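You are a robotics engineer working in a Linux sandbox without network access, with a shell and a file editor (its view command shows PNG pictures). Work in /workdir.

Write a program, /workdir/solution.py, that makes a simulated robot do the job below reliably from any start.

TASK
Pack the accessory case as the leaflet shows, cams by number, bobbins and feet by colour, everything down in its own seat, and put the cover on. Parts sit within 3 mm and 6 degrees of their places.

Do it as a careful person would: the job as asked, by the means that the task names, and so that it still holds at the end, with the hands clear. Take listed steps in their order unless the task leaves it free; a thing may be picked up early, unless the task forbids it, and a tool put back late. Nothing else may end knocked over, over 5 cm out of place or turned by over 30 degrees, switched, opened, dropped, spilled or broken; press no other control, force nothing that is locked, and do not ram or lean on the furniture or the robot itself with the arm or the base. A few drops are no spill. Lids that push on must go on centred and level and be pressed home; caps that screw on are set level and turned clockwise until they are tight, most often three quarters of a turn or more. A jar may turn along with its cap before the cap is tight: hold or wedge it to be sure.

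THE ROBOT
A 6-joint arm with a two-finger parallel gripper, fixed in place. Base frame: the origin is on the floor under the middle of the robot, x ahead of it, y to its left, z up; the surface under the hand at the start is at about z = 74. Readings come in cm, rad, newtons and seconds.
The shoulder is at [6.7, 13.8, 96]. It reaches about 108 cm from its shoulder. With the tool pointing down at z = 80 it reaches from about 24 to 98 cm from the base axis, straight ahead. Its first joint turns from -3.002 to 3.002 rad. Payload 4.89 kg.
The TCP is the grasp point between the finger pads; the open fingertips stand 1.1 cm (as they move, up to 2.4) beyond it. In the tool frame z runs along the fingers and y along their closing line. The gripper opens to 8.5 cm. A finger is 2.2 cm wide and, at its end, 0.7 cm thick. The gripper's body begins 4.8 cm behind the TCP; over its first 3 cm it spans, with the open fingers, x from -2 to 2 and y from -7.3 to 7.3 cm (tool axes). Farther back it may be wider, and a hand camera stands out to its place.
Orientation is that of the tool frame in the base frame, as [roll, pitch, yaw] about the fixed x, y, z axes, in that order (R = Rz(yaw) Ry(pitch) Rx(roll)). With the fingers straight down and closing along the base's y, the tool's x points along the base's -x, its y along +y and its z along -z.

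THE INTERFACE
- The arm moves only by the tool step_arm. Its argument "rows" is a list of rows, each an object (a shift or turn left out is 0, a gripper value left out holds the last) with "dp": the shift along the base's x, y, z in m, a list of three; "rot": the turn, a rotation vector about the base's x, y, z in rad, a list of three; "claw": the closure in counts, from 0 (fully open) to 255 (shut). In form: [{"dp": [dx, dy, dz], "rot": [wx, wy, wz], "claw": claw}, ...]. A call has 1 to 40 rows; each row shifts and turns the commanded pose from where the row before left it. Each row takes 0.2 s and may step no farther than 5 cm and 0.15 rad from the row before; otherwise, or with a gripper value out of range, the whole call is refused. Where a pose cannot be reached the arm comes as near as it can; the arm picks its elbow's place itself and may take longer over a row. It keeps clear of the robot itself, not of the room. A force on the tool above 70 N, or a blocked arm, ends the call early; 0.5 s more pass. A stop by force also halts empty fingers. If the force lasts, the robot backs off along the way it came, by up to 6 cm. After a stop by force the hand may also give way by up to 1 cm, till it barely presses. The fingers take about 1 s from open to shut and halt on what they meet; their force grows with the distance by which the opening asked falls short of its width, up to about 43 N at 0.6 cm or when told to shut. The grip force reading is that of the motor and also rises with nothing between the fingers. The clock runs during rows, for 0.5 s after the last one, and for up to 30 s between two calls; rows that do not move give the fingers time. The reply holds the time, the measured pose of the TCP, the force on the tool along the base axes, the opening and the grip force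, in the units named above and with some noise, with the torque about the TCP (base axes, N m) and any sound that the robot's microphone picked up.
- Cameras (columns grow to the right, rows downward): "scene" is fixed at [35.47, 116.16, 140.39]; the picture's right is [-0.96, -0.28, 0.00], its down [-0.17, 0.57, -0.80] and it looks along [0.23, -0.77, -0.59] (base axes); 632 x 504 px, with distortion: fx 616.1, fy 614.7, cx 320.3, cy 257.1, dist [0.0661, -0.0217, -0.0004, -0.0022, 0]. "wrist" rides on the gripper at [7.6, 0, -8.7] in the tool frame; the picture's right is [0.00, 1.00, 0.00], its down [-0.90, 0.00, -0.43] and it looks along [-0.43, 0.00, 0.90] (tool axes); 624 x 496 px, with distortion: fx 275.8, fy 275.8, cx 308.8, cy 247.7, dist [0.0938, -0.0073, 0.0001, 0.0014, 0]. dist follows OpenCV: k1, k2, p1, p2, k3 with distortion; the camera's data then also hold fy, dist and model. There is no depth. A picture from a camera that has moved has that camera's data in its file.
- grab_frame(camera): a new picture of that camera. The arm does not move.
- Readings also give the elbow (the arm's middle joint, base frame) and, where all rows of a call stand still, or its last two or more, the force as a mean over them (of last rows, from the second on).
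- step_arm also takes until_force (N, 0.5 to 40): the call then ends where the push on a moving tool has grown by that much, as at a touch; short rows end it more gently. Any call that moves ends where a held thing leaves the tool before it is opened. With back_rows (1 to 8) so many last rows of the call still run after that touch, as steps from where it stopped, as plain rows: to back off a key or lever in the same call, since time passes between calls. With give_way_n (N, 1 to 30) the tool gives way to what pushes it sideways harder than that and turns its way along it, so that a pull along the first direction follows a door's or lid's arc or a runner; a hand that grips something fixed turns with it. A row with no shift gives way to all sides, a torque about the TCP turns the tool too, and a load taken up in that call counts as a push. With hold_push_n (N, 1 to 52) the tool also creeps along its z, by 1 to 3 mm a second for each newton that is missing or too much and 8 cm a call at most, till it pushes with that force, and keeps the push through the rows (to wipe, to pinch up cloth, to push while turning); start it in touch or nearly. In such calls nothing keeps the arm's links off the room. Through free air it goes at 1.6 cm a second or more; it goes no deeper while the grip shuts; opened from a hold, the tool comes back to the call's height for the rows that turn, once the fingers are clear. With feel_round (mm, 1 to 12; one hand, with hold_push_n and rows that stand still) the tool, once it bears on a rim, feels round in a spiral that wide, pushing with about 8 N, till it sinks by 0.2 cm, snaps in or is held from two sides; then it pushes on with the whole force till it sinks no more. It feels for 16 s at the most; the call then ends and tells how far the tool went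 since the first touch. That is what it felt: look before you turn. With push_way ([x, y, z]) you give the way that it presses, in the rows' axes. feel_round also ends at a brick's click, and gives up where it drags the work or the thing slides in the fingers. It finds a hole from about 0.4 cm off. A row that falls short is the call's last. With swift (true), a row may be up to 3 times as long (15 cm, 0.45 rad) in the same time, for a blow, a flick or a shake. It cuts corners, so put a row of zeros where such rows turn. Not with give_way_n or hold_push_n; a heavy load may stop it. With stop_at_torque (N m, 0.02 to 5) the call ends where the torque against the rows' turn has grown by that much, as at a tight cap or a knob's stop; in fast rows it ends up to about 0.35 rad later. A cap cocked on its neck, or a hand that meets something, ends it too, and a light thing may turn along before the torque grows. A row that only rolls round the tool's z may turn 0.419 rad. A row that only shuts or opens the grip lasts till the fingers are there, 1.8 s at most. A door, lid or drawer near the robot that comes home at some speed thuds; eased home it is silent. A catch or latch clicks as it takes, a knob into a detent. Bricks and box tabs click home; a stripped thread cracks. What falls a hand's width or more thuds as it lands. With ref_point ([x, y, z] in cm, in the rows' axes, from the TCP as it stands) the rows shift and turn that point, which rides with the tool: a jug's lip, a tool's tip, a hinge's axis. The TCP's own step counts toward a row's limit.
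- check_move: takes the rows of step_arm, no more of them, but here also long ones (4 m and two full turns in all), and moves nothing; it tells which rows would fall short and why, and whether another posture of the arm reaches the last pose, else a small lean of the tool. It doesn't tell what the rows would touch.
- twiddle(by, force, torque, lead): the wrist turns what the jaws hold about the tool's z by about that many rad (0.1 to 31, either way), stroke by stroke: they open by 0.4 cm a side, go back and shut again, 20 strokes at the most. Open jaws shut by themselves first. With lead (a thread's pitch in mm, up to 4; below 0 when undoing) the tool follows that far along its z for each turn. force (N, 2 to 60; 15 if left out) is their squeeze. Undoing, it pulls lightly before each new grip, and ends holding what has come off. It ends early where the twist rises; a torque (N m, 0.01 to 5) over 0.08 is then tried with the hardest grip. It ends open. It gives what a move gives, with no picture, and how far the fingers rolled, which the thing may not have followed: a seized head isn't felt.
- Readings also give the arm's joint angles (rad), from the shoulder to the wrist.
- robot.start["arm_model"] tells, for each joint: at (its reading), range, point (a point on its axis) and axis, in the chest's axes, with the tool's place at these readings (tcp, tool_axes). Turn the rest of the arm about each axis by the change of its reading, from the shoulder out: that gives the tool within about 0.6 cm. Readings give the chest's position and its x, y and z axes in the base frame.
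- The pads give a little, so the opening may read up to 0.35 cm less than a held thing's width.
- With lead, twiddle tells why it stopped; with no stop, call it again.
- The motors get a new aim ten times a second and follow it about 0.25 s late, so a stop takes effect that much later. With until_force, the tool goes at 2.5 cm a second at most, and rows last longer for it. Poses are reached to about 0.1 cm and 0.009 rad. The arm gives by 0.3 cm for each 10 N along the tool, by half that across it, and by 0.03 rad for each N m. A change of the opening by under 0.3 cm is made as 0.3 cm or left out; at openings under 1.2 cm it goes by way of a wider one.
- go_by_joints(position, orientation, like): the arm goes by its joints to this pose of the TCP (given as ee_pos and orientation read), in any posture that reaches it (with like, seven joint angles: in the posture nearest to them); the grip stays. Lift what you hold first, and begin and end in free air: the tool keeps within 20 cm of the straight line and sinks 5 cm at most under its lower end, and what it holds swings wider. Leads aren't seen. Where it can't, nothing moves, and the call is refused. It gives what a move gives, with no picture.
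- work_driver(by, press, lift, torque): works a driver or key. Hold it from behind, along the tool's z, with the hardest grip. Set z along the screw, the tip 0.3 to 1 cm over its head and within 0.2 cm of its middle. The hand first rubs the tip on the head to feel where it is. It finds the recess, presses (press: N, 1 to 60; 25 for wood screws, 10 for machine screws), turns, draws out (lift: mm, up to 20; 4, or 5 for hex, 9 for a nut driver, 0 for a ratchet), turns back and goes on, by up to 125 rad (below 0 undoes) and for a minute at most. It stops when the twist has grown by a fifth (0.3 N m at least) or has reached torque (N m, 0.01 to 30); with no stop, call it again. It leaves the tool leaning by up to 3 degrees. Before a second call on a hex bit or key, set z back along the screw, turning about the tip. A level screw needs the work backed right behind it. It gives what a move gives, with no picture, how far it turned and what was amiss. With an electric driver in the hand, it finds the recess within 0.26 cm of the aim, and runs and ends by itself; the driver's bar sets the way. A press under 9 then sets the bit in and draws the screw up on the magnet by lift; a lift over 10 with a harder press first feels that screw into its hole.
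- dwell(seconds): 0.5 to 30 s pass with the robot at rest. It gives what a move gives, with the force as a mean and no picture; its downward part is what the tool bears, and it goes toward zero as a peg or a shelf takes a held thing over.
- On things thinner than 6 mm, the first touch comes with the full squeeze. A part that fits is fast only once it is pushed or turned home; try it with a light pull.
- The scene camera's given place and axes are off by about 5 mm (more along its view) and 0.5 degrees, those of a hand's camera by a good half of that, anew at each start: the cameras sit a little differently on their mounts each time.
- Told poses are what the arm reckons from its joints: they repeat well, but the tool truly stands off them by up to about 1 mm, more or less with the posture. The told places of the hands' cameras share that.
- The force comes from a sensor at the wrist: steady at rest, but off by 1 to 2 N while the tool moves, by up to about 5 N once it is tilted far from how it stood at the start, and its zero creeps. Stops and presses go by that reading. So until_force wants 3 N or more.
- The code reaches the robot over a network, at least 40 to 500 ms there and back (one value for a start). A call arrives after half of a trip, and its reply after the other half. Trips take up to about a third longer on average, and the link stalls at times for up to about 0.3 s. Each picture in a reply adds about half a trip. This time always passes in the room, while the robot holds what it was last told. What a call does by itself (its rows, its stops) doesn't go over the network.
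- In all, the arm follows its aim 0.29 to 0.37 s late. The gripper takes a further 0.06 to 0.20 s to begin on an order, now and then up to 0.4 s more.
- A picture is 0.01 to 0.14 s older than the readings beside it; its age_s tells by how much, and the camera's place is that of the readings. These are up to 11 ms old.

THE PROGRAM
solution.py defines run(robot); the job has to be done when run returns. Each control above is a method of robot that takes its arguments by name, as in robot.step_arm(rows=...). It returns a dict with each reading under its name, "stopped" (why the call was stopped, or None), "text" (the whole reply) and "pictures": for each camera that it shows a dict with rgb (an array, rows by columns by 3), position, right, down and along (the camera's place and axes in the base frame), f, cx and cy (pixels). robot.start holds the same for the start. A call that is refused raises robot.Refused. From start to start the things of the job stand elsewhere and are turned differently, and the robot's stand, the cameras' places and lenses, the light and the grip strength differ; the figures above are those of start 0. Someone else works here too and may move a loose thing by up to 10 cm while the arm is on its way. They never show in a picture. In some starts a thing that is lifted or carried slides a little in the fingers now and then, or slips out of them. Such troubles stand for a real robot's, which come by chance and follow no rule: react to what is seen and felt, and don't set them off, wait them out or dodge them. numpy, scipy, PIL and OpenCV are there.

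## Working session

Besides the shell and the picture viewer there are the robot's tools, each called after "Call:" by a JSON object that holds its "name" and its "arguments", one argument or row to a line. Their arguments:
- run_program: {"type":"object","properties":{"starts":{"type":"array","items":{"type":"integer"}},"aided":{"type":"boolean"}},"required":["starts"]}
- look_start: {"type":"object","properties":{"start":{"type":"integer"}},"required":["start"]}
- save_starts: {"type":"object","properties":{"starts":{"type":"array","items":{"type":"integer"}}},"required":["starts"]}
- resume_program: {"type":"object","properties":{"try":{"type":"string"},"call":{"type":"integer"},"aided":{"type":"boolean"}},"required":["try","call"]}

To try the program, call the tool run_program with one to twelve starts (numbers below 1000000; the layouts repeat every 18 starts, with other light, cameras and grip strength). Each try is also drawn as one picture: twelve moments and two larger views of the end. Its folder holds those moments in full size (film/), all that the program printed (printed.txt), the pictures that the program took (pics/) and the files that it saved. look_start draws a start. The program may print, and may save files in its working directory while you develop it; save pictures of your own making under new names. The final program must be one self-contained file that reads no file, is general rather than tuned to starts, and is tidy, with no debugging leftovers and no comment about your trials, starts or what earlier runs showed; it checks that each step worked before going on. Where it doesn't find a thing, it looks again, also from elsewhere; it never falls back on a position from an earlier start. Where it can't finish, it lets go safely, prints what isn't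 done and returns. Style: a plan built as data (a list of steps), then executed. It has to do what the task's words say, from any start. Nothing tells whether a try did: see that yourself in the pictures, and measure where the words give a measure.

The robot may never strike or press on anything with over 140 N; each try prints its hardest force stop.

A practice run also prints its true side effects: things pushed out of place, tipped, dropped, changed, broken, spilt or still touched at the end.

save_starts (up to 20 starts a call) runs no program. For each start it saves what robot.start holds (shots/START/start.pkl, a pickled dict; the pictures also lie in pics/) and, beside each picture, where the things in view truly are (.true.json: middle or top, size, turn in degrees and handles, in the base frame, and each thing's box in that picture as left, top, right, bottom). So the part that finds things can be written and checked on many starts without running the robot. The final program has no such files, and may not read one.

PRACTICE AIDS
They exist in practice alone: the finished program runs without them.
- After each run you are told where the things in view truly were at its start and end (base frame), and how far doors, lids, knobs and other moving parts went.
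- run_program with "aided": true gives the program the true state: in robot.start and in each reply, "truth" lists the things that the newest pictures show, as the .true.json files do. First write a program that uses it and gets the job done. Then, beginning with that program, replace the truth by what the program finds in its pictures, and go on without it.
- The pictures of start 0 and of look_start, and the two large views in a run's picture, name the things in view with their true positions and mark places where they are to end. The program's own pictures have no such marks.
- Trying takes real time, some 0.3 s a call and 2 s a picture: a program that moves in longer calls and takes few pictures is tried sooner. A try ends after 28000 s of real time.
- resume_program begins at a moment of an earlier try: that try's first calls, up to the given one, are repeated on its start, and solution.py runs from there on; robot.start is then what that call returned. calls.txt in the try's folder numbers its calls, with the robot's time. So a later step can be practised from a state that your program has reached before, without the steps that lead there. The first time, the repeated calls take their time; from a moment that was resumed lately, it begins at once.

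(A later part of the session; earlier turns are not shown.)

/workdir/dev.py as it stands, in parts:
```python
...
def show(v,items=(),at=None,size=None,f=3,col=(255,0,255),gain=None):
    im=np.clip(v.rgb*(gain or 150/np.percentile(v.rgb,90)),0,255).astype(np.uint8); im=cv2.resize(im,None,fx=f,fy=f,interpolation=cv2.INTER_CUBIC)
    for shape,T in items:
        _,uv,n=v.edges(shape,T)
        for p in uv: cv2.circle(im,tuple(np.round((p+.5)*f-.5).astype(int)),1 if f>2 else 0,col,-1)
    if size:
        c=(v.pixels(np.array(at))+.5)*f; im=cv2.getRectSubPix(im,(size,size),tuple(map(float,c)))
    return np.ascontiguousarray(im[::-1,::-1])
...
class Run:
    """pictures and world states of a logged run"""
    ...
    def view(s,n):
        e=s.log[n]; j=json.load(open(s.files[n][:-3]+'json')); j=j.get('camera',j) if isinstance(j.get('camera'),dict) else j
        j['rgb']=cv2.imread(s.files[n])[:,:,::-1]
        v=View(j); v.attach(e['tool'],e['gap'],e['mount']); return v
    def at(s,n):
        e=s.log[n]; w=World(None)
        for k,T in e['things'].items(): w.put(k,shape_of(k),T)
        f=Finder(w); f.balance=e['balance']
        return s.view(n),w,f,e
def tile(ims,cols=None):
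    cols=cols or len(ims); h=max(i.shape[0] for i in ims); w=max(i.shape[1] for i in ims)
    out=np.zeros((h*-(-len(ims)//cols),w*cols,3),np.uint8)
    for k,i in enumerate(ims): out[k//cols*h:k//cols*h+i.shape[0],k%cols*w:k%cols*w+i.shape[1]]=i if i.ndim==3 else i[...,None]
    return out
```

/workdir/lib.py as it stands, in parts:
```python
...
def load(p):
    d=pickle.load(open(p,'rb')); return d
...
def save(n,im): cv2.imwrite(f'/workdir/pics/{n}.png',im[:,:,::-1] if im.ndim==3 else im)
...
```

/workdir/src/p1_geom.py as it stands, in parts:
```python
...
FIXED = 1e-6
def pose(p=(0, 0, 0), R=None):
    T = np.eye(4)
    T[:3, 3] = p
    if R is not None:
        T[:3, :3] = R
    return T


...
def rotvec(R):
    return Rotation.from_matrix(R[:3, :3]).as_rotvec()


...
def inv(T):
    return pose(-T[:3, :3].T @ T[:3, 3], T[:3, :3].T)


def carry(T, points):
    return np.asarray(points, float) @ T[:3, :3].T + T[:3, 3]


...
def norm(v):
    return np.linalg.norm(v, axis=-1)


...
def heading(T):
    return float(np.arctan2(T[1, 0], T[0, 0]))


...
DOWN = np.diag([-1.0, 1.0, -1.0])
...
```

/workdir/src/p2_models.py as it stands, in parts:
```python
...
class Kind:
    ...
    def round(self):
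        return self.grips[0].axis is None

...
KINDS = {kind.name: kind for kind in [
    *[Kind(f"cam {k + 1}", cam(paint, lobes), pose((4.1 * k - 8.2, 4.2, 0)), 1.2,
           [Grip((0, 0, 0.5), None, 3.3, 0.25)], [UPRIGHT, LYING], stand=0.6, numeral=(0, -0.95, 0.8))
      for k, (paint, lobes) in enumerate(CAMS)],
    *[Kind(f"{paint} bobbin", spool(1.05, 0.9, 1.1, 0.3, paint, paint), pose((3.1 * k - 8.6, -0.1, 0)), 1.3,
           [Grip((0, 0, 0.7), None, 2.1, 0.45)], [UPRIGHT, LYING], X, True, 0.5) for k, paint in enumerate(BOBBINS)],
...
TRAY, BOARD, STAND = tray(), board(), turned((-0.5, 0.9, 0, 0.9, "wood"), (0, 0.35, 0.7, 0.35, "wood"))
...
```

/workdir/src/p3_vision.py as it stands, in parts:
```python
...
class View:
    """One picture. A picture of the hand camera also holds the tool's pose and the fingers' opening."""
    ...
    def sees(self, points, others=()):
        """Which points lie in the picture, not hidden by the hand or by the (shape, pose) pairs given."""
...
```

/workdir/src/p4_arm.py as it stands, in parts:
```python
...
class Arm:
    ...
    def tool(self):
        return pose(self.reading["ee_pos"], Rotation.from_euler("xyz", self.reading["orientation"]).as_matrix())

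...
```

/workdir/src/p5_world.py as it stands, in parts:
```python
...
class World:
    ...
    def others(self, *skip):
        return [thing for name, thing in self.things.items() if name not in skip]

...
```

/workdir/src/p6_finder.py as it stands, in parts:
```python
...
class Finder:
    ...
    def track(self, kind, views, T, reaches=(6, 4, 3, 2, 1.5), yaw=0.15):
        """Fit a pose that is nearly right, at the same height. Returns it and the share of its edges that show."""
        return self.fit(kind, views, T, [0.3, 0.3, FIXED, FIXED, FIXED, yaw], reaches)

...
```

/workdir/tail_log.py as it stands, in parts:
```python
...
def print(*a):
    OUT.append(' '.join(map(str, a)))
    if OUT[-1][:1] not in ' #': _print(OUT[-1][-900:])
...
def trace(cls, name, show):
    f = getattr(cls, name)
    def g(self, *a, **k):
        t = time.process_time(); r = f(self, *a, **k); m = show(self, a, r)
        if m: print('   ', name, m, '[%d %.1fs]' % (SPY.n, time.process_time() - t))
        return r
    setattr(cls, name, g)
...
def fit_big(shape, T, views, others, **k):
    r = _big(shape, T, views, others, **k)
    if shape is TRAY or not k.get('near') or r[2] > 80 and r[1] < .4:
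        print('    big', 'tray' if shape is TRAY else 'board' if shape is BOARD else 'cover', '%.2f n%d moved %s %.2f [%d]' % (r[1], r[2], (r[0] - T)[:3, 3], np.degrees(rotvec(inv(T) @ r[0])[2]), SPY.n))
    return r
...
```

```bash
cd /workdir; cat > sec <<'E'
#!/bin/bash
# sec RUN FROM TO : a section of a trace
sed -n "/$2/,/$3/p" runs/$1/trace.txt | grep -v 'big tray 0.[5678].*moved \[ *-\?0\.[0 ]' | grep -v shows_through | cut -c1-${W:-160}
E
chmod +x sec; ./sec 017_start1 '# pack grey' '# pack brass'; ./sec 017_start4 '# pack pink' '# pack teal' | head -70
```

```text
# pack grey foot t412 [200]
    plan grey foot onto board open 1.45 grip [0.   0.   2.23] lean 6/6 skew 0 [200 0.3s]
    track grey foot 0.73 moved [0.02 0.04] 0.0 [203 0.0s]
    fingers asked -0.20 gap 0.88 force 40 F [-1.2 -0.1  0.6] [206 0.0s]
    track grey foot 0.56 moved [-0.04  0.01] 0.0 [207 0.0s]
    feel stop 0.36 short, F [-1.4  0.6  1.3] M [-0.08 -0.23  0.01] [211 0.0s]
    search grey foot 0.63 [68.88 36.21 75.89] yaw -153.2 tilt 99  [219 0.7s]
    inspect grey foot [68.83 36.09 75.89] [69.   36.23 75.87] yaw -164.0 tilt 111 [219 0.8s]
Could not pack the grey foot: no grip fits
# pack brass foot t464 [219]
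# pack grey foot t741 [359]
    track cam 1 0.81 moved [0.01 0.06] 0.0 [367 0.0s]
    gauge cam 1 0.81 off [-0.07  0.01  0.01] [-0.02  0.98  0.21] [367 0.1s]
    track cam 2 0.76 moved [0.01 0.04] -0.2 [367 0.0s]
    gauge cam 2 0.77 off [-0.04  0.01 -0.02] [-1.47 -0.55 -0.2 ] [367 0.1s]
    track cam 3 0.74 moved [0.04 0.03] -0.0 [367 0.0s]
    gauge cam 3 0.75 off [-0.03  0.02  0.  ] [-1.33 -0.48 -0.22] [367 0.1s]
    track cam 4 0.73 moved [0.03 0.04] 0.1 [367 0.0s]
    gauge cam 4 0.73 off [-0.04  0.02 -0.  ] [-1.19 -0.46 -0.33] [367 0.1s]
    track cam 5 0.73 moved [0.01 0.05] 0.2 [367 0.0s]
    gauge cam 5 0.73 off [-0.05 -0.03  0.06] [-0.74 -0.62 -0.03] [367 0.1s]
    track black bobbin 0.57 moved [-0.    0.04] 0.0 [367 0.0s]
    gauge black bobbin 0.57 off [-0.02  0.02 -0.03] [ 0.22 -2.26 60.  ] [367 0.1s]
    track pink bobbin 0.75 moved [0.04 0.04] 0.0 [367 0.0s]
    gauge pink bobbin 0.76 off [-0.02  0.02  0.02] [ -1.47   0.83 164.99] [367 0.1s]
    track teal bobbin 0.65 moved [-0.01  0.04] 0.0 [367 0.0s]
    gauge teal bobbin 0.65 off [-0.05 -0.2  -0.  ] [-6.87  7.76 89.77] [367 0.1s]
    track orange bobbin 0.63 moved [-0.03  0.03] 0.0 [367 0.0s]
    gauge orange bobbin 0.62 off [-0.04 -0.06  0.01] [-1.18  1.89 90.  ] [367 0.1s]
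    track brass foot 0.73 moved [0.06 0.05] 0.7 [367 0.1s]
    gauge brass foot 0.73 off [-0.05  0.05  0.03] [-0.51 -0.31  0.46] [367 0.1s]
    track white foot 0.67 moved [-0.04 -0.  ] 0.3 [367 0.1s]
    gauge white foot 0.68 off [ 0.01 -0.02  0.08] [ 0.72  0.08 -0.02] [367 0.1s]
    track brush 0.62 moved [-0.02 -0.  ] -0.8 [367 0.1s]
    gauge brush 0.72 off [-0.03 -0.09  0.07] [-3.48  1.74 -0.48] [367 0.1s]
    track reel 0.69 moved [-0.04 -0.01] -0.0 [367 0.1s]
    gauge reel 0.75 off [0.01 0.11 0.07] [ 1.63 -1.83 89.99] [367 0.1s]
    track needle tube 0.66 moved [0.04 0.  ] 0.0 [367 0.1s]
    gauge needle tube 0.66 off [-0.03  0.05  0.01] [ 0.37  0.08 90.  ] [367 0.1s]
    track oiler 0.71 moved [-0.03 -0.05] -0.0 [367 0.1s]
    gauge oiler 0.71 off [ 0.05 -0.04  0.05] [ 0.1  -0.26 30.  ] [367 0.1s]
# pack grey foot t762 [367]
    track cam 1 0.82 moved [0.   0.04] -0.1 [373 0.0s]
    gauge cam 1 0.83 off [-0.05 -0.01  0.03] [-0.32  0.59  0.13] [373 0.1s]
    track cam 2 0.77 moved [0.   0.04] -0.4 [373 0.1s]
    gauge cam 2 0.78 off [-0.04 -0.01 -0.02] [-2.25 -0.94 -0.39] [373 0.1s]
    track cam 3 0.75 moved [0.02 0.03] -0.1 [373 0.0s]
    gauge cam 3 0.76 off [-0.03  0.01  0.01] [-1.28 -0.44 -0.29] [373 0.1s]
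    track cam 4 0.74 moved [0.02 0.05] 0.0 [373 0.0s]
    gauge cam 4 0.75 off [-0.05  0.01  0.  ] [-1.64 -0.2  -0.18] [373 0.1s]
    track cam 5 0.75 moved [0.   0.06] 0.0 [373 0.1s]
    gauge cam 5 0.74 off [-0.07 -0.01  0.02] [-0.49 -0.04 -0.  ] [373 0.1s]
    track black bobbin 0.57 moved [-0.01  0.04] 0.0 [373 0.0s]
    gauge black bobbin 0.59 off [-0.02  0.01 -0.02] [ 0.28 -2.34 59.99] [373 0.1s]
    track pink bobbin 0.76 moved [0.03 0.03] 0.0 [373 0.0s]
    gauge pink bobbin 0.77 off [-0.02  0.    0.05] [ -0.46   1.73 164.99] [373 0.1s]
    track teal bobbin 0.68 moved [-0.01  0.04] 0.0 [373 0.0s]
    gauge teal bobbin 0.68 off [-0.08 -0.09  0.02] [-1.68  4.68 89.97] [373 0.1s]
    track orange bobbin 0.64 moved [-0.04  0.03] 0.0 [373 0.0s]
    gauge orange bobbin 0.64 off [-0.04 -0.09  0.01] [-1.76  2.76 89.98] [373 0.1s]
    track brass foot 0.73 moved [0.07 0.04] 0.0 [373 0.1s]
    gauge brass foot 0.73 off [-0.03  0.06  0.04] [-0.26 -0.34  0.02] [373 0.1s]
    track white foot 0.66 moved [-0.05  0.01] -0.2 [373 0.1s]
    gauge white foot 0.68 off [ 0.   -0.03  0.09] [ 0.73 -0.24 -0.34] [373 0.1s]
    track brush 0.65 moved [-0.03  0.03] -0.1 [373 0.1s]
    gauge brush 0.73 off [-0.05 -0.09  0.03] [-3.39  1.11 -0.37] [373 0.1s]
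    track reel 0.73 moved [-0.04  0.  ] -0.0 [373 0.1s]
    gauge reel 0.77 off [0.05 0.06 0.05] [ 0.54 -1.92 90.  ] [373 0.1s]
    track needle tube 0.66 moved [0.03 0.01] 0.0 [373 0.1s]
    gauge needle tube 0.68 off [0.05 0.02 0.01] [-0.74 -0.46 90.  ] [373 0.1s]
    track oiler 0.73 moved [-0.04 -0.03] 0.0 [373 0.1s]
    gauge oiler 0.73 off [ 0.04 -0.02  0.03] [ 0.29 -0.26 30.  ] [373 0.1s]
Could not check the parts: not in its seat: grey foot
Not done: grey foot, cover
calls 374 pics 88 cpu 68
# pack pink bobbin t320 [169]
    plan pink bobbin onto tray open 3.50 grip [0.   0.   1.91] lean 0/0 skew 0 [169 0.7s]
    track pink bobbin 0.86 moved [0.05 0.01] -0.0 [172 0.0s]
    fingers asked 1.10 gap 2.07 force 35 F [-0.2 -0.2  0.5] [175 0.0s]
    track pink bobbin 0.80 moved [0.02 0.01] 0.0 [176 0.0s]
      call 178 21 {} t337 [58.46 19.47 85.64] F [-0.7 -1.1 -0.8] M [ 0.15 -0.11  0.  ] gap 1.03 0.1 stopped in row 5: the held thing left the tool; the commande
pink bobbin: stopped in row 5: the held thing left the tool; the commanded pose is now the measured one
    search pink bobbin 0.68 [56.3  17.52 76.25] yaw 74.8 tilt 90  [185 0.9s]
    inspect pink bobbin [58.46 19.47 76.22] [56.3  17.52 76.25] yaw 74.8 tilt 90 [185 0.9s]
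    plan pink bobbin onto board open 3.50 grip [0.   0.   1.91] lean 0/0 skew 0 [185 0.3s]
    track pink bobbin 0.65 moved [ 0.09 -0.11] 0.0 [188 0.0s]
    fingers asked 1.10 gap 2.07 force 36 F [-0.1  0.5 -0.7] [191 0.0s]
    track pink bobbin 0.67 moved [ 0.01 -0.05] -0.0 [192 0.0s]
    feel stop 0.32 short, F [-0.2  0.1 -0.1] M [-0.03 -0.08  0.  ] [195 0.0s]
    search pink bobbin 0.68 [76.6   9.05 76.25] yaw 81.0 tilt 90  [203 0.5s]
    inspect pink bobbin [76.77  9.07 76.25] [76.6   9.05 76.25] yaw 81.0 tilt 90 [203 0.6s]
    plan pink bobbin onto board open 3.50 grip [0.   0.   1.91] lean 0/0 skew 0 [203 0.3s]
    track pink bobbin 0.63 moved [0.02 0.  ] 0.0 [206 0.0s]
    fingers asked 1.10 gap 2.07 force 33 F [-0.8  0.7 -0.4] [209 0.0s]
    track pink bobbin 0.55 moved [ 0.03 -0.02] -0.0 [210 0.0s]
    feel stop 0.32 short, F [ 0.5  0.6 -0.1] M [-0.09  0.06  0.  ] [213 0.0s]
    search pink bobbin 0.67 [76.74 13.34 76.25] yaw 83.4 tilt 90  [221 0.5s]
    inspect pink bobbin [76.77 13.07 76.25] [76.74 13.34 76.25] yaw 83.4 tilt 90 [221 0.7s]
    plan pink bobbin onto board open 3.50 grip [0.   0.   1.91] lean 0/0 skew 0 [221 0.3s]
    track pink bobbin 0.60 moved [-0.01  0.04] 0.0 [224 0.0s]
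    fingers asked 1.10 gap 2.07 force 35 F [-0.5 -0.1 -0.4] [227 0.0s]
    track pink bobbin 0.54 moved [ 0.04 -0.03] -0.0 [228 0.0s]
    feel stop 0.28 short, F [ 0.2 -0.5  1. ] M [0.04 0.01 0.02] [231 0.0s]
    search pink bobbin 0.66 [76.62  9.3  76.25] yaw 78.8 tilt 90  [239 0.5s]
    inspect pink bobbin [76.77  9.07 76.25] [76.62  9.3  76.25] yaw 78.8 tilt 90 [239 0.7s]
    plan pink bobbin onto board open 3.50 grip [0.   0.   1.91] lean 0/0 skew 0 [239 0.3s]
    track pink bobbin 0.64 moved [0.02 0.09] 0.0 [242 0.0s]
    fingers asked 1.10 gap 2.07 force 36 F [-0.5  0.2 -0.8] [245 0.0s]
    track pink bobbin 0.61 moved [ 0.03 -0.02] -0.0 [246 0.0s]
    feel stop 0.30 short, F [-0.3  0.4 -0.1] M [-0.09 -0.09 -0.01] [249 0.0s]
    search pink bobbin 0.70 [76.71  5.06 76.25] yaw 77.7 tilt 90  [257 0.5s]
    inspect pink bobbin [76.77  5.07 76.25] [76.71  5.06 76.25] yaw 77.7 tilt 90 [257 0.7s]
    plan pink bobbin onto board open 3.50 grip [0.   0.   1.91] lean 0/0 skew 0 [257 0.3s]
    track pink bobbin 0.66 moved [0.02 0.05] 0.0 [260 0.0s]
    fingers asked 1.10 gap 2.07 force 35 F [-1.   0.4 -0.8] [263 0.0s]
    track pink bobbin 0.60 moved [-0.02  0.02] -0.0 [264 0.0s]
    feel stop 0.36 short, F [-0.7  1.1  0.1] M [-0.18 -0.09  0.01] [267 0.0s]
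    search pink bobbin 0.70 [76.69  9.03 76.25] yaw 79.9 tilt 90  [275 0.6s]
    inspect pink bobbin [76.77  9.07 76.25] [76.69  9.03 76.25] yaw 79.9 tilt 90 [275 0.7s]
    plan pink bobbin onto board open 3.50 grip [0.   0.   1.91] lean 0/0 skew 0 [275 0.3s]
    track pink bobbin 0.65 moved [0.01 0.05] 0.0 [278 0.0s]
    fingers asked 1.10 gap 2.05 force 36 F [-0.3  0.7 -1.1] [281 0.0s]
    track pink bobbin 0.53 moved [-0.02 -0.03] -0.0 [282 0.0s]
    feel stop 0.35 short, F [-0.1  0.6 -0.7] M [-0.08 -0.03 -0.01] [285 0.0s]
    search pink bobbin 0.67 [76.75 13.1  76.25] yaw 85.0 tilt 90  [293 0.5s]
    inspect pink bobbin [76.77 13.07 76.25] [76.75 13.1  76.25] yaw 85.0 tilt 90 [293 0.7s]
Could not pack the pink bobbin: it would not go to its seat
# pack teal bobbin t571 [293]
# pack pink bobbin t1031 [529]
    plan pink bobbin onto board open 3.50 grip [0.   0.   1.91] lean 0/0 skew 0 [529 0.4s]
    track pink bobbin 0.62 moved [0.01 0.03] 0.0 [532 0.0s]
    fingers asked 1.10 gap 2.07 force 33 F [-1.   0.6 -0.6] [535 0.0s]
    track pink bobbin 0.54 moved [0.05 0.02] -0.0 [536 0.0s]
    feel stop 0.32 short, F [-0.7  0.6 -0.4] M [-0.12 -0.11 -0.01] [539 0.0s]
    search pink bobbin 0.66 [76.71  9.07 76.25] yaw 80.5 tilt 90  [547 0.6s]
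    inspect pink bobbin [76.77  9.07 76.25] [76.71  9.07 76.25] yaw 80.5 tilt 90 [547 0.8s]
    plan pink bobbin onto board open 3.50 grip [0.   0.   1.91] lean 0/0 skew 0 [547 0.4s]
    track pink bobbin 0.66 moved [ 0.02 -0.01] -0.0 [550 0.0s]
    fingers asked 1.10 gap 2.07 force 35 F [-1.2  0.1 -1. ] [553 0.0s]
    track pink bobbin 0.58 moved [0.02 0.05] -0.0 [554 0.0s]
    feel stop 0.36 short, F [-0.8  0.3 -0.1] M [-0.04 -0.14 -0.03] [557 0.0s]
    search pink bobbin 0.63 [76.65 14.82 76.25] yaw 87.3 tilt 90  [565 0.6s]
    inspect pink bobbin [76.77 15.07 76.25] [76.65 14.82 76.25] yaw 87.3 tilt 90 [565 0.8s]
    plan pink bobbin onto board open 3.50 grip [0.   0.   1.91] lean 0/0 skew 0 [565 0.4s]
    track pink bobbin 0.60 moved [-0.02 -0.02] -0.0 [568 0.0s]
```

```bash
cd /workdir && ./sec 017_start6 'find_cover' '# pack cam 1' | grep -i 'tube' | head -20; ./sec 017_start6 '# pack brass' '# pack brush' | head -70
```

```text
    search needle tube 0.08 [97.05 13.41 77.48] yaw 0.0 tilt 0  [24 1.6s]
    search needle tube 0.00   [56 0.3s]
    search needle tube 0.00  anyhow [56 0.7s]
    inspect needle tube [37.16 48.51 74.83] False [56 1.2s]
needle tube: it is not to be found
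# pack brass foot t486 [252]
    plan brass foot onto tray open 2.30 grip [0.   0.   1.58] lean 0/0 skew 0 [252 0.0s]
    track brass foot 0.83 moved [-0.07  0.04] 0.0 [255 0.0s]
    fingers asked -0.10 gap 0.88 force 21 F [-0.2 -0.7  0.4] [258 0.0s]
    track brass foot 0.77 moved [ 0.04 -0.01] -0.0 [259 0.0s]
      call 261 14 {} t503 [70.85 42.77 85.13] F [-0.7 -0.2 -0.4] M [ 0.04 -0.1   0.01] gap 0.0 16.2 stopped in row 12: the held thing left the tool; the command
brass foot: stopped in row 12: the held thing left the tool; the commanded pose is now the measured one
    search brass foot 0.00   [263 0.0s]
    inspect brass foot [70.85 42.77 76.31] False [263 5.7s]
    search brass foot 0.67 [69.29 48.61 76.51] yaw -76.7 tilt 0  [280 1.0s]
    inspect brass foot [69.23 48.58 76.51] [69.29 48.61 76.51] yaw -76.7 tilt 0 [280 1.1s]
    plan brass foot onto tray open 2.30 grip [0.   0.   1.58] lean 0/0 skew 0 [280 0.0s]
    track brass foot 0.80 moved [-0.01 -0.03] 0.0 [283 0.0s]
    fingers asked -0.10 gap 0.88 force 21 F [-0.6 -0.4 -0.1] [286 0.0s]
    track brass foot 0.77 moved [ 0.03 -0.02] -0.0 [287 0.0s]
    follow_load  still 0.77 free 0.82 n93 [ 0.   -0.   -0.1  -0.   -0.08  0.  ] [290 0.1s]
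    lower short -0.00 miss [-0.03  0.04] F [-1.1  0.   3.4] [295 0.0s]
    track brass foot 0.72 moved [0.03 0.06] -0.6 [299 0.0s]
    confirm brass foot True [299 0.0s]
# pack white foot t586 [299]
    plan white foot onto tray open 2.30 grip [0.   0.   1.58] lean 0/0 skew 0 [299 0.0s]
    track white foot 0.80 moved [ 0.05 -0.04] 0.3 [302 0.0s]
    fingers asked -0.10 gap 0.88 force 21 F [-0.5 -0.4 -0.2] [305 0.0s]
    track white foot 0.71 moved [ 0.05 -0.01] -0.0 [306 0.0s]
    follow_load  still 0.77 free 0.76 n78 [-0.   -0.02  0.03  0.   -0.01 -0.  ] [311 0.1s]
    feel stop 0.75 short, F [-0.3 -0.2  0.2] M [ 0.03 -0.08  0.03] [316 0.0s]
    lower short 0.50 miss [ 0.04 -0.04] F [-0.3 -0.2  0.2] [316 0.0s]
    follow_load  still 0.78 free 0.78 n61 [-0.   -0.01  0.03  0.   -0.01  0.  ] [318 0.1s]
    feel stop 0.75 short, F [ 0.1 -0.4  0.3] M [ 0.06 -0.05  0.01] [323 0.0s]
    lower short 0.50 miss [0.03 0.03] F [ 0.1 -0.4  0.3] [323 0.0s]
    follow_load  still 0.78 free 0.78 n61 [-0.   -0.01  0.03  0.   -0.01  0.  ] [325 0.1s]
    feel stop 0.77 short, F [-0.2  0.   0.3] M [ 0.03 -0.06  0.01] [329 0.0s]
    lower short 0.52 miss [-0.02  0.02] F [-0.2  0.   0.3] [329 0.0s]
    follow_load  still 0.77 free 0.77 n61 [-0.   -0.01  0.01  0.   -0.01  0.  ] [331 0.1s]
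    feel stop 0.73 short, F [0.3 0.1 0.3] M [0.01 0.   0.02] [335 0.0s]
    lower short 0.48 miss [-0.   -0.03] F [0.3 0.1 0.3] [335 0.0s]
    follow_load  still 0.75 free 0.76 n61 [-0.   -0.01  0.03  0.   -0.01  0.  ] [337 0.1s]
    feel stop 0.78 short, F [ 0.2 -0.2  0.2] M [ 0.05 -0.04  0.02] [341 0.0s]
    lower short 0.53 miss [-0.01  0.04] F [ 0.2 -0.2  0.2] [341 0.0s]
    follow_load  still 0.77 free 0.77 n61 [-0.   -0.01  0.03  0.   -0.01  0.  ] [343 0.1s]
    feel stop 0.75 short, F [-0.1 -0.3  0.2] M [ 0.07 -0.05  0.02] [347 0.0s]
    lower short 0.50 miss [ 0.03 -0.05] F [-0.1 -0.3  0.2] [347 0.0s]
    follow_load  still 0.80 free 0.80 n61 [-0.   -0.01  0.03  0.   -0.01  0.  ] [349 0.1s]
    feel stop 0.76 short, F [-0.1 -0.3  0.1] M [ 0.05 -0.06  0.02] [353 0.0s]
    lower short 0.51 miss [-0.05  0.02] F [-0.1 -0.3  0.1] [353 0.0s]
    follow_load  still 0.77 free 0.77 n61 [-0.   -0.01 -0.    0.   -0.    0.  ] [355 0.1s]
    feel stop 0.78 short, F [ 0.4 -0.2  0.6] M [0.06 0.01 0.02] [360 0.0s]
    lower short 0.53 miss [ 0.   -0.02] F [ 0.4 -0.2  0.6] [360 0.0s]
white foot: it does not go into its seat
      call 363 10 {} t674 [71.16 37.57 85.05] F [-0.1 -0.3 -0.5] M [ 0.07 -0.03  0.  ] gap 0.0 16.5 stopped in row 4: the held thing left the tool; the commande
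    search white foot 0.71 [70.39 35.93 78.11] yaw -90.1 tilt 0  [369 0.4s]
    gauge white foot 0.77 off [0.04 0.05 0.05] [ 0.23  0.29 -0.02] [369 0.1s]
    inspect white foot [71.24 35.88 76.31] [70.38 35.92 78.15] yaw -90.2 tilt 0 [369 0.6s]
# pack brush t690 [369]
```

```bash
cd /workdir && ./sec 017_start8 '# pack cam 3' '# pack cam 4' | head -50;  ./sec 017_start8 '# pack oiler' '# check' | head -50; ./sec 017_start8 '# close' 'no free way' | head
```

```text
# pack cam 3 t197 [87]
    plan cam 3 onto tray open 4.70 grip [0.   0.   2.04] lean 0/0 skew 0 [87 0.1s]
    track cam 3 0.76 moved [0.07 0.04] -0.0 [90 0.0s]
    fingers asked 2.30 gap 3.33 force 21 F [ 2.8 -0.3  1.1] [93 0.0s]
    track cam 3 0.77 moved [0.06 0.04] 0.0 [94 0.0s]
      call 96 14 {} t216 [62.19 30.22 84.09] F [0.3 0.4 0.5] M [-0.05  0.04 -0.01] gap 2.31 0.1 stopped in row 10: the held thing left the tool; the commanded p
cam 3: stopped in row 10: the held thing left the tool; the commanded pose is now the measured one
    search cam 3 0.00   [103 0.2s]
    search cam 3 0.00  anyhow [103 0.2s]
    inspect cam 3 [62.19 30.22 76.17] False [103 0.5s]
    search cam 3 0.89 [62.21 23.69 75.57] yaw -104.4 tilt 0  [113 0.5s]
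    inspect cam 3 [62.19 23.68 75.57] [62.21 23.69 75.57] yaw -104.4 tilt 0 [113 0.6s]
    plan cam 3 onto tray open 3.95 grip [-0.3  -0.    2.04] lean 0/0 skew 0 [113 2.0s]
    track cam 3 0.89 moved [-0.04  0.  ] 0.1 [116 0.0s]
    fingers asked 2.30 gap 3.33 force 22 F [ 0.3 -0.1  0.5] [119 0.0s]
    track cam 3 0.84 moved [ 0.04 -0.05] -0.0 [120 0.0s]
    follow_load  still 0.80 free 0.83 n90 [-0.01 -0.01  0.02 -0.    0.02 -0.  ] [123 0.1s]
    lower short -0.00 miss [0.01 0.  ] F [-0.5  0.1  4.8] [129 0.0s]
    track cam 3 0.79 moved [-0.05  0.01] -0.2 [133 0.0s]
    confirm cam 3 True [133 0.0s]
# pack cam 4 t292 [133]
# pack oiler t889 [436]
    plan oiler onto tray open 3.80 grip [0.   0.   1.65] lean 0/0 skew 0 [436 0.1s]
    track oiler 0.78 moved [0.05 0.02] -0.0 [439 0.0s]
    fingers asked 1.95 gap 2.34 force 18 F [ 0.6 -0.1  0.3] [442 0.0s]
    track oiler 0.72 moved [ 0.06 -0.01] 0.0 [443 0.0s]
      call 445 16 {} t910 [60.03 29.46 85.48] F [ 0.5 -1.2  0.3] M [ 0.18  0.09 -0.02] gap 1.93 0.0 stopped in row 15: the held thing left the tool; the command
oiler: stopped in row 15: the held thing left the tool; the commanded pose is now the measured one
    search oiler 0.79 [61.96 24.97 76.35] yaw 62.7 tilt 90  [452 0.8s]
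    inspect oiler [60.03 29.46 76.17] [61.96 24.97 76.35] yaw 62.7 tilt 90 [452 0.9s]
    plan oiler onto board open 3.40 grip [ 0.  -0.   2.1] lean 45/45 skew 0 [452 1.3s]
    track oiler 0.81 moved [-0.03 -0.01] 0.0 [455 0.0s]
    fingers asked 1.95 gap 2.42 force 18 F [ 2.8  0.  -1.2] [458 0.0s]
    track oiler 0.70 moved [0.01 0.05] 0.0 [459 0.0s]
    feel stop 0.35 short, F [-3.4 -1.1  3.1] M [-0.03 -0.46 -0.19] [462 0.0s]
    search oiler 0.77 [71.78 13.93 77.77] yaw -0.0 tilt 0  [471 0.8s]
    inspect oiler [71.87 13.93 77.77] [71.78 13.93 77.77] yaw -0.0 tilt 0 [471 1.0s]
    plan oiler onto tray open 3.80 grip [0.   0.   1.65] lean 0/0 skew 0 [471 0.1s]
    track oiler 0.82 moved [0.01 0.02] -0.0 [474 0.0s]
    fingers asked 1.95 gap 2.34 force 19 F [ 0.7 -1.  -0.2] [477 0.0s]
    track oiler 0.73 moved [ 0.04 -0.03] 0.0 [478 0.0s]
    follow_load  still 0.73 free 0.73 n133 [-0.    0.    0.04  0.    0.01 -0.  ] [481 0.2s]
    lower short -0.00 miss [ 0.02 -0.01] F [-0.7 -1.1  2.1] [487 0.0s]
    track oiler 0.77 moved [0.02 0.  ] -0.0 [491 0.0s]
    confirm oiler True [491 0.0s]
# check_parts  t1019 [491]
# close  t1039 [500]
    plan cover onto tray open 3.00 grip [0.   0.   1.28] lean 0/0 skew 0 [500 0.0s]
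    track cover 0.76 moved [0.05 0.01] 0.0 [503 0.1s]
    fingers asked 0.60 gap 1.61 force 21 F [-0.6 -0.3  0.6] [506 0.0s]
    track cover 0.66 moved [ 0.09 -0.01] 0.0 [507 0.0s]
cover: there is no free way
```

```bash
cd /workdir && cat > t1.py <<'E'
from dev import *
r=Run('017_start6'); k=KINDS['white foot']
ims=[]
for n in (306,311,318,355):
    v,w,f,e=r.at(n); T=v.tool@e['load'] if e['load'] is not None else w.pose(k.name)
    ims.append(show(v,[(k.shape,T)],carry(T,[0,0,1]),450,4))
p=np.array([98,9.5,74.7])
for n in r.log:
    v=r.view(n)
    if n<60 and v.sees(p[None]).all() and norm(v.camera[:3,3]-p)<42: print(n,norm(v.camera[:3,3]-p)); ims.append(show(v,[],p,450,4))
lib.save('a',tile(ims[:12],4))
E
python t1.py
```

```text
12 37.43953658901242
36 37.24885137117811
38 37.865953039350046
```

View /workdir/pics/a.png

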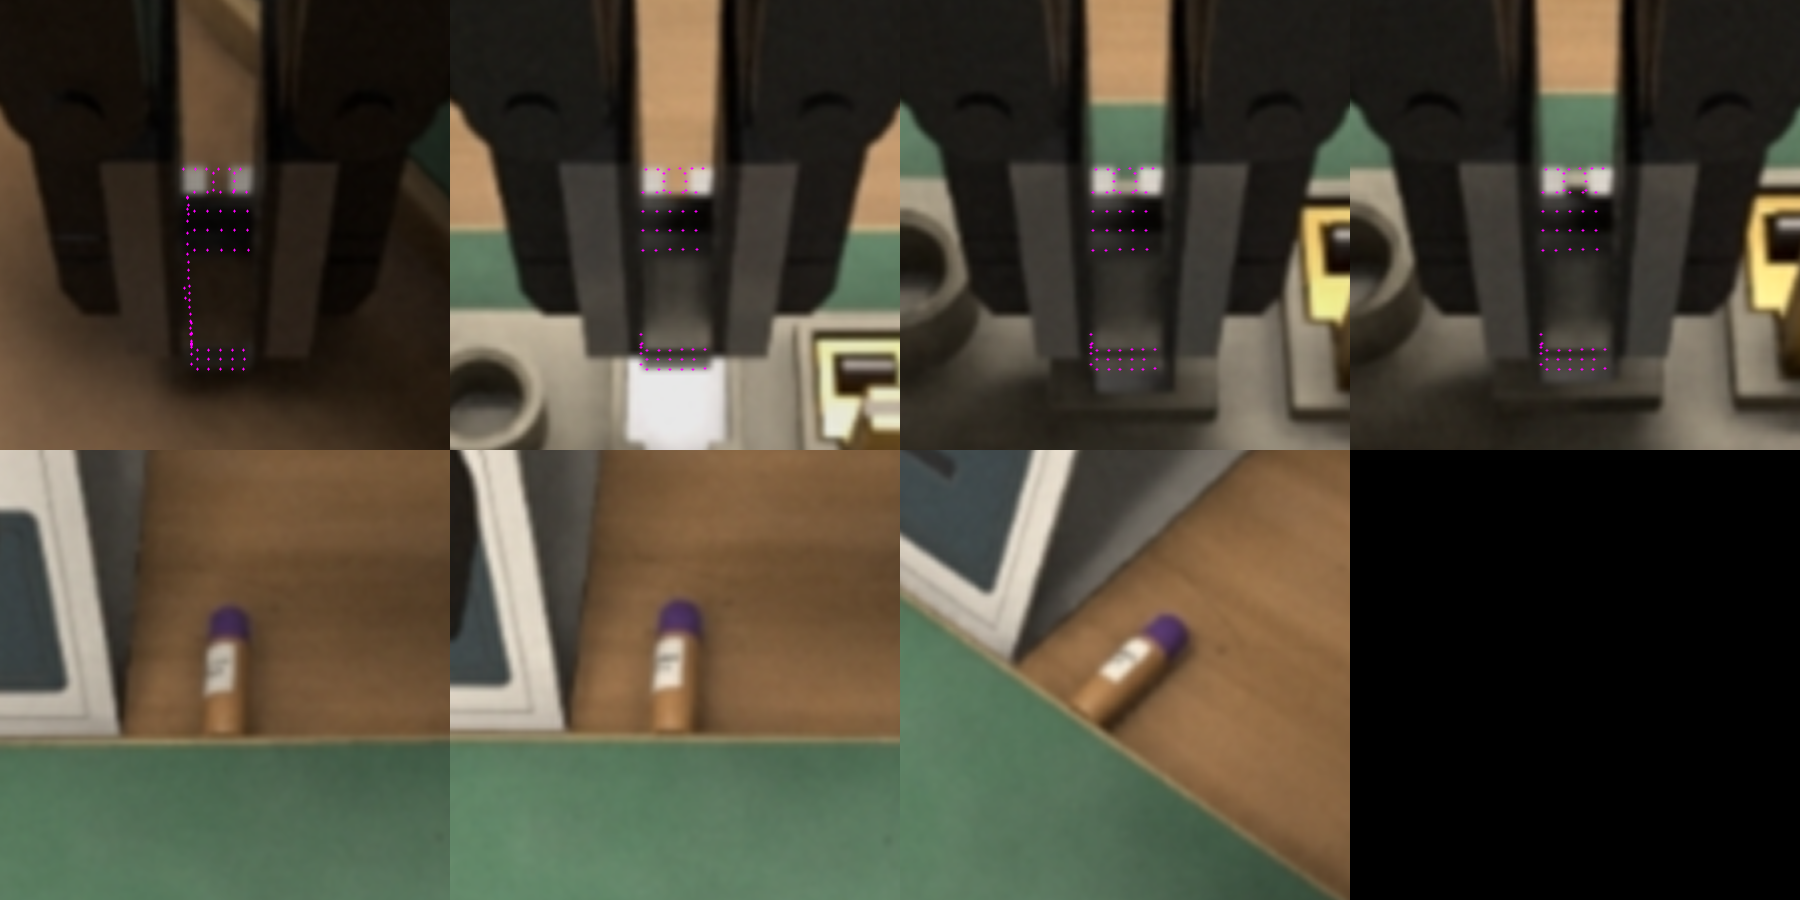

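```bash
cd /workdir && cat > t1.py <<'E'
from dev import *
r=Run('017_start6'); k=KINDS['white foot']
ims=[]
for n in (311,318,325,337,343):
    v,w,f,e=r.at(n); T=v.tool@e['load']
    tray,sh,cnt=fit_big(TRAY,w.pose('tray'),[v],w.others('board','tray')+[(k.shape,T)],near=True)
    rel=inv(tray)@T
    print(n,'foot rel seat',(rel-k.seat)[:3,3],np.degrees(rotvec(rel)),'tray',tray[:3,3],np.degrees(heading(tray)),sh)
    if n in(311,318,343): ims.append(show(v,[(k.shape,T),(TRAY,tray)],carry(T,[0,0,.3]),660,5,gain=2.0 if n>311 else 1.3))
lib.save('a',tile(ims,3))
for n in (367,369):
    v,w,f,e=r.at(n); print(w.pose('tray')[:3,3],np.degrees(heading(w.pose('tray'))))
E
python t1.py; grep -E 'call (31[0-9]|32[0-3]) ' runs/017_start6/steps.txt | cut -c1-150; grep calibration runs/017_start6/trace.txt
```

```text
311 foot rel seat [0.02 0.09 4.76] [-0.11  0.03  0.2 ] tray [74.57 33.95 76.91] -90.14164519928205 0.7708681897060207
318 foot rel seat [0.11 0.1  1.1 ] [-0.1   0.04  0.18] tray [74.58 33.97 76.91] -90.1414287242809 0.7423708057402787
325 foot rel seat [0.04 0.07 1.11] [-0.1   0.02  0.18] tray [74.58 33.96 76.91] -90.13044164537129 0.7304939733586682
337 foot rel seat [ 0.09 -0.04  1.17] [ 0.26  0.02 -0.2 ] tray [74.56 33.97 76.91] -90.15526862932754 0.7222521611140379
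343 foot rel seat [0.12 0.03 1.09] [-0.2   0.15  0.31] tray [74.57 33.97 76.91] -90.15442156733543 0.7044713741407185
[74.58 33.96 76.91] -90.139495463348
[74.58 33.96 76.91] -90.139495463348
      call 310 2 {} t609 [71.51 35.97 85.08] F [-0.4 -0.1 -0.7] M [ 0.01 -0.07  0.  ] gap 0.88 20.5 None 
      call 312 2 {} t610 [71.51 35.96 85.1 ] F [-0.4  0.  -0.9] M [ 0.01 -0.07  0.  ] gap 0.88 20.7 None 
      call 313 13 {'until_force': 6} t614 [71.47 36.01 81.06] F [ 0.  -0.3 -0.4] M [ 0.07 -0.02  0.02] gap 0.88 20.7 None 
      call 314 2 {} t615 [71.47 36.01 81.06] F [-0.3 -0.3 -0.2] M [ 0.06 -0.06  0.03] gap 0.88 20.5 None 
      call 315 3 {} t616 [71.53 35.88 81.11] F [-0.2 -0.3 -0.4] M [ 0.06 -0.05  0.02] gap 0.88 20.4 None 
      call 316 8 {'until_force': 7} t618 [71.52 35.88 80.82] F [-0.3 -0.2  0.2] M [ 0.03 -0.08  0.03] gap 0.88 20.5 stopped in row 6: the force on the
      call 317 3 {} t619 [71.51 35.89 81.43] F [ 0.  -0.2 -0.8] M [ 0.04 -0.03  0.  ] gap 0.88 20.9 None 
      call 319 2 {} t621 [71.51 35.89 81.43] F [ 0.   0.2 -0.6] M [-0.02 -0.02  0.  ] gap 0.88 20.9 None 
      call 320 3 {'until_force': 6} t622 [71.43 35.92 81.12] F [ 0.1  0.1 -0.7] M [-0.01  0.    0.02] gap 0.88 20.5 None 
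      call 321 2 {} t623 [71.43 35.92 81.13] F [ 0.3 -0.1 -0.8] M [0.03 0.02 0.01] gap 0.88 20.4 None 
      call 322 3 {} t624 [71.48 35.95 81.13] F [-0.1 -0.3 -0.3] M [ 0.06 -0.03  0.02] gap 0.88 20.5 None 
      call 323 8 {'until_force': 7} t626 [71.52 35.96 80.82] F [ 0.1 -0.4  0.3] M [ 0.06 -0.05  0.01] gap 0.88 21.0 stopped in row 6: the force on the
    calibration [-0.19 -0.06  0.11  0.   -0.   -0.02  0.07  0.15 -0.4   0.   -0.    0.01] 0.78
```

View /workdir/pics/a.png

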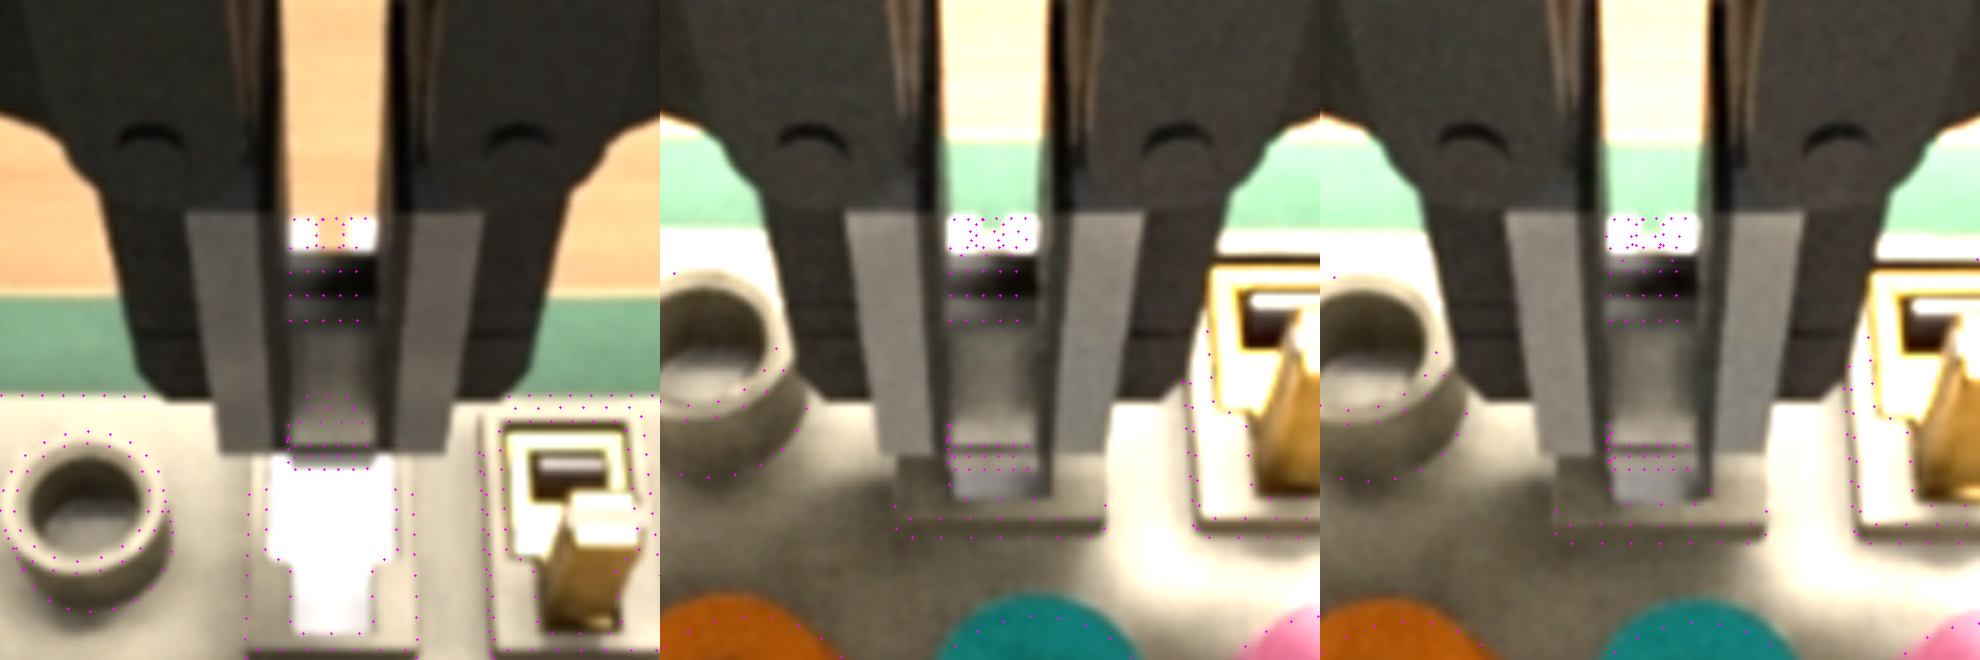

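```bash
cd /workdir && cat > t1.py <<'E'
from dev import *
r=Run('017_start6'); k=KINDS['white foot']
for n in (306,311,318,325,331,337,343,349,355):
    v,w,f,e=r.at(n)
    if e['load'] is None: print(n,v.tool[:3,3]); continue
    T=v.tool@e['load']
    tray,sh,cnt=fit_big(TRAY,w.pose('tray'),[v],w.others('board','tray')+[(k.shape,T)],near=True)
    G,s=f.track(k,[v],T,(3,2,1.5),FIXED)
    print(n,'tool',v.tool[:3,3],np.degrees(rotvec(v.tool@pose(R=DOWN))),'goal',(tray@k.seat@inv(e['load']))[:3,3],'load',e['load'][:3,3],np.degrees(rotvec(e['load'])),'refit',(G-T)[:2,3])
E
python t1.py; grep -E 'call (30[0-9]) ' runs/017_start6/steps.txt | cut -c1-150; grep 'big tray' runs/017_start6/trace.txt | grep -E '\[3[0-9][0-9]\]'
```

```text
306 [61.59 38.78 77.52]
311 tool [71.58 35.89 85.08] [  -0.52    0.04 -179.94] goal [71.48 35.92 80.32] load [-1.14 -0.04  3.42] [-127.17 -127.17    0.25] refit [-0.01  0.05]
318 tool [71.6  35.83 81.42] [  -0.51    0.06 -179.96] goal [71.49 35.93 80.32] load [-1.14 -0.04  3.42] [-127.17 -127.17    0.25] refit [-0.01  0.04]
325 tool [71.57 35.89 81.43] [  -0.5     0.04 -179.95] goal [71.49 35.93 80.32] load [-1.14 -0.04  3.42] [-127.17 -127.17    0.25] refit [-0.01  0.03]
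331 tool [71.65 35.88 81.43] [  0.16   0.73 179.66] goal [71.47 35.94 80.32] load [-1.14 -0.04  3.42] [-127.17 -127.17    0.25] refit [-0.01  0.03]
337 tool [71.41 35.85 81.5 ] [ -0.07  -0.03 179.65] goal [71.47 35.94 80.32] load [-1.14 -0.04  3.42] [-127.17 -127.17    0.25] refit [-0.02  0.03]
343 tool [71.52 35.82 81.41] [  -0.67    0.24 -179.84] goal [71.48 35.94 80.32] load [-1.14 -0.04  3.42] [-127.17 -127.17    0.25] refit [-0.02  0.03]
349 tool [71.57 35.96 81.43] [  0.9    0.47 179.67] goal [71.48 35.93 80.32] load [-1.14 -0.04  3.42] [-127.17 -127.17    0.25] refit [-0.01  0.03]
355 tool [71.75 35.89 81.44] [ -0.11  -0.02 179.66] goal [71.49 35.92 80.32] load [-1.14 -0.04  3.42] [-127.17 -127.17    0.25] refit [-0.01  0.04]
      call 300 1 {} t588 [71.13 39.33 84.12] F [-0.3 -0.2 -0.7] M [ 0.05 -0.05 -0.01] gap 2.31 0.1 None 
      call 301 13 {} t592 [61.62 38.86 84.13] F [ 0.1  0.4 -0.4] M [-0.04  0.01  0.02] gap 2.31 0.0 None 
      call 303 2 {} t593 [61.62 38.85 84.11] F [ 0.2  0.1 -0.3] M [-0.01  0.01  0.02] gap 2.31 0.0 None 
      call 304 18 {'until_force': 6} t597 [61.62 38.83 77.51] F [-0.2 -0.2 -0.1] M [ 0.03 -0.04  0.02] gap 2.31 0.0 None 
      call 305 1 {} t598 [61.63 38.83 77.53] F [-0.5 -0.4 -0.2] M [ 0.09 -0.08  0.03] gap 0.88 21.2 None 
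      call 307 6 {'until_force': 12} t600 [61.62 38.84 78.53] F [-0.6  0.3 -0.9] M [-0.03 -0.1  -0.01] gap 0.88 21.0 None 
      call 308 28 {} t607 [71.29 35.81 85.19] F [-0.4 -0.5 -0.7] M [ 0.07 -0.07  0.01] gap 0.88 20.5 None 
      call 309 1 {} t608 [71.29 35.82 85.2 ] F [-0.5 -0.3 -0.7] M [ 0.04 -0.09  0.  ] gap 0.88 20.9 None 
    big tray 0.77 n938 moved [0.   0.01 0.  ] 0.02 [311]
    big tray 0.74 n784 moved [0.01 0.02 0.  ] 0.00 [318]
    big tray 0.73 n783 moved [ 0.   -0.01  0.  ] 0.01 [325]
    big tray 0.73 n783 moved [-0.01  0.01  0.  ] -0.00 [331]
    big tray 0.72 n797 moved [-0.  0.  0.] -0.02 [337]
    big tray 0.70 n787 moved [ 0.01 -0.    0.  ] 0.00 [343]
    big tray 0.75 n787 moved [ 0.01 -0.01  0.  ] 0.03 [349]
    big tray 0.76 n777 moved [ 0.01 -0.01  0.  ] -0.01 [355]
    big tray 0.74 n553 moved [ 0.03 -0.03  0.  ] -0.04 [379]
    big tray 0.74 n542 moved [ 0.    0.01 -0.  ] 0.01 [388]
    big tray 0.73 n681 moved [-0.03  0.02 -0.  ] 0.04 [398]
```

```bash
cd /workdir && cat > t1.py <<'E'
from dev import *
import re
for name in ('017_start6','017_start7','017_start8','017_start1','017_start4','017_start17','016_start2'):
    r=Run(name); pos={}
    for l in open(r.dir+'/steps.txt'):
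        m=re.match(r'\s*call (\d+) .* t\d+ \[([^\]]*)\]',l)
        if m: pos[int(m[1])]=np.array(m[2].split(),float)
    D=np.array([np.r_[e['tool'][:3,:3].T@(e['tool'][:3,3]-pos[n-1]),e['tool'][:3,3]-pos[n-1]] for n,e in r.log.items() if n-1 in pos])
    print(name,'tool frame',np.median(D[:,:3],0).round(3).tolist(),D[:,:3].std(0).round(3).tolist(),'world',np.median(D[:,3:],0).round(3).tolist(),D[:,3:].std(0).round(3).tolist())
s=pickle.load(open('shots/6/start.pkl','rb'))
for k in (0,1,4,6,7,8,17):
    s=pickle.load(open('shots/%d/start.pkl'%k,'rb')); p=s['pictures']['wrist']
    T=pose(s['ee_pos'],Rotation.from_euler('xyz',s['orientation']).as_matrix())
    print(k,s['ee_pos'],s['orientation'],(inv(T)@View(p).camera)[:3,3].round(3).tolist(),rotvec(inv(T)@View(p).camera).round(4).tolist())
print(p['position'],p['right'],p['along'])
E
python t1.py
```

```text
017_start6 tool frame [0.035, 0.005, 0.007] [0.03, 0.026, 0.018] world [-0.006, -0.024, -0.007] [0.033, 0.037, 0.018]
017_start7 tool frame [-0.036, 0.01, 0.004] [0.035, 0.047, 0.018] world [-0.04, 0.013, -0.004] [0.032, 0.04, 0.019]
017_start8 tool frame [-0.008, 0.029, -0.013] [0.037, 0.03, 0.018] world [-0.015, -0.013, 0.015] [0.041, 0.033, 0.018]
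017_start1 tool frame [-0.019, -0.042, -0.006] [0.05, 0.043, 0.016] world [0.029, 0.035, 0.011] [0.045, 0.038, 0.017]
017_start4 tool frame [-0.016, 0.025, -0.034] [0.038, 0.04, 0.015] world [-0.017, 0.032, 0.035] [0.029, 0.038, 0.016]
017_start17 tool frame [-0.019, -0.042, -0.006] [0.05, 0.043, 0.016] world [0.029, 0.035, 0.011] [0.045, 0.038, 0.017]
016_start2 tool frame [0.023, -0.05, -0.01] [0.038, 0.035, 0.017] world [0.028, -0.053, 0.01] [0.027, 0.036, 0.017]
0 [56.36, 10.92, 106.58] [3.141, 0.0, -3.142] [7.55, 0.012, -8.74] [-0.3489, -0.3487, 1.5419]
1 [42.14, 26.99, 107.06] [-3.141, 0.0, -3.141] [7.67, 0.039, -8.77] [-0.3487, -0.3477, 1.5435]
4 [40.12, 44.1, 102.7] [3.141, -0.002, -3.14] [7.677, 0.027, -8.735] [-0.3467, -0.3498, 1.5428]
6 [40.55, 25.7, 107.74] [3.141, 0.002, -3.14] [7.583, -0.023, -8.745] [-0.3481, -0.3491, 1.5399]
7 [46.07, -10.74, 107.2] [-3.14, 0.0, -3.14] [7.67, 0.018, -8.75] [-0.3477, -0.3492, 1.5433]
8 [49.74, 26.45, 101.04] [-3.14, 0.0, -3.14] [7.66, -0.032, -8.73] [-0.3479, -0.3481, 1.5427]
17 [53.94, 15.17, 101.56] [3.14, -0.002, -3.138] [7.607, 0.051, -8.755] [-0.3495, -0.3482, 1.545]
[ 46.35  15.18 110.33] [-0.  1.  0.] [ 0.43  0.   -0.9 ]
```

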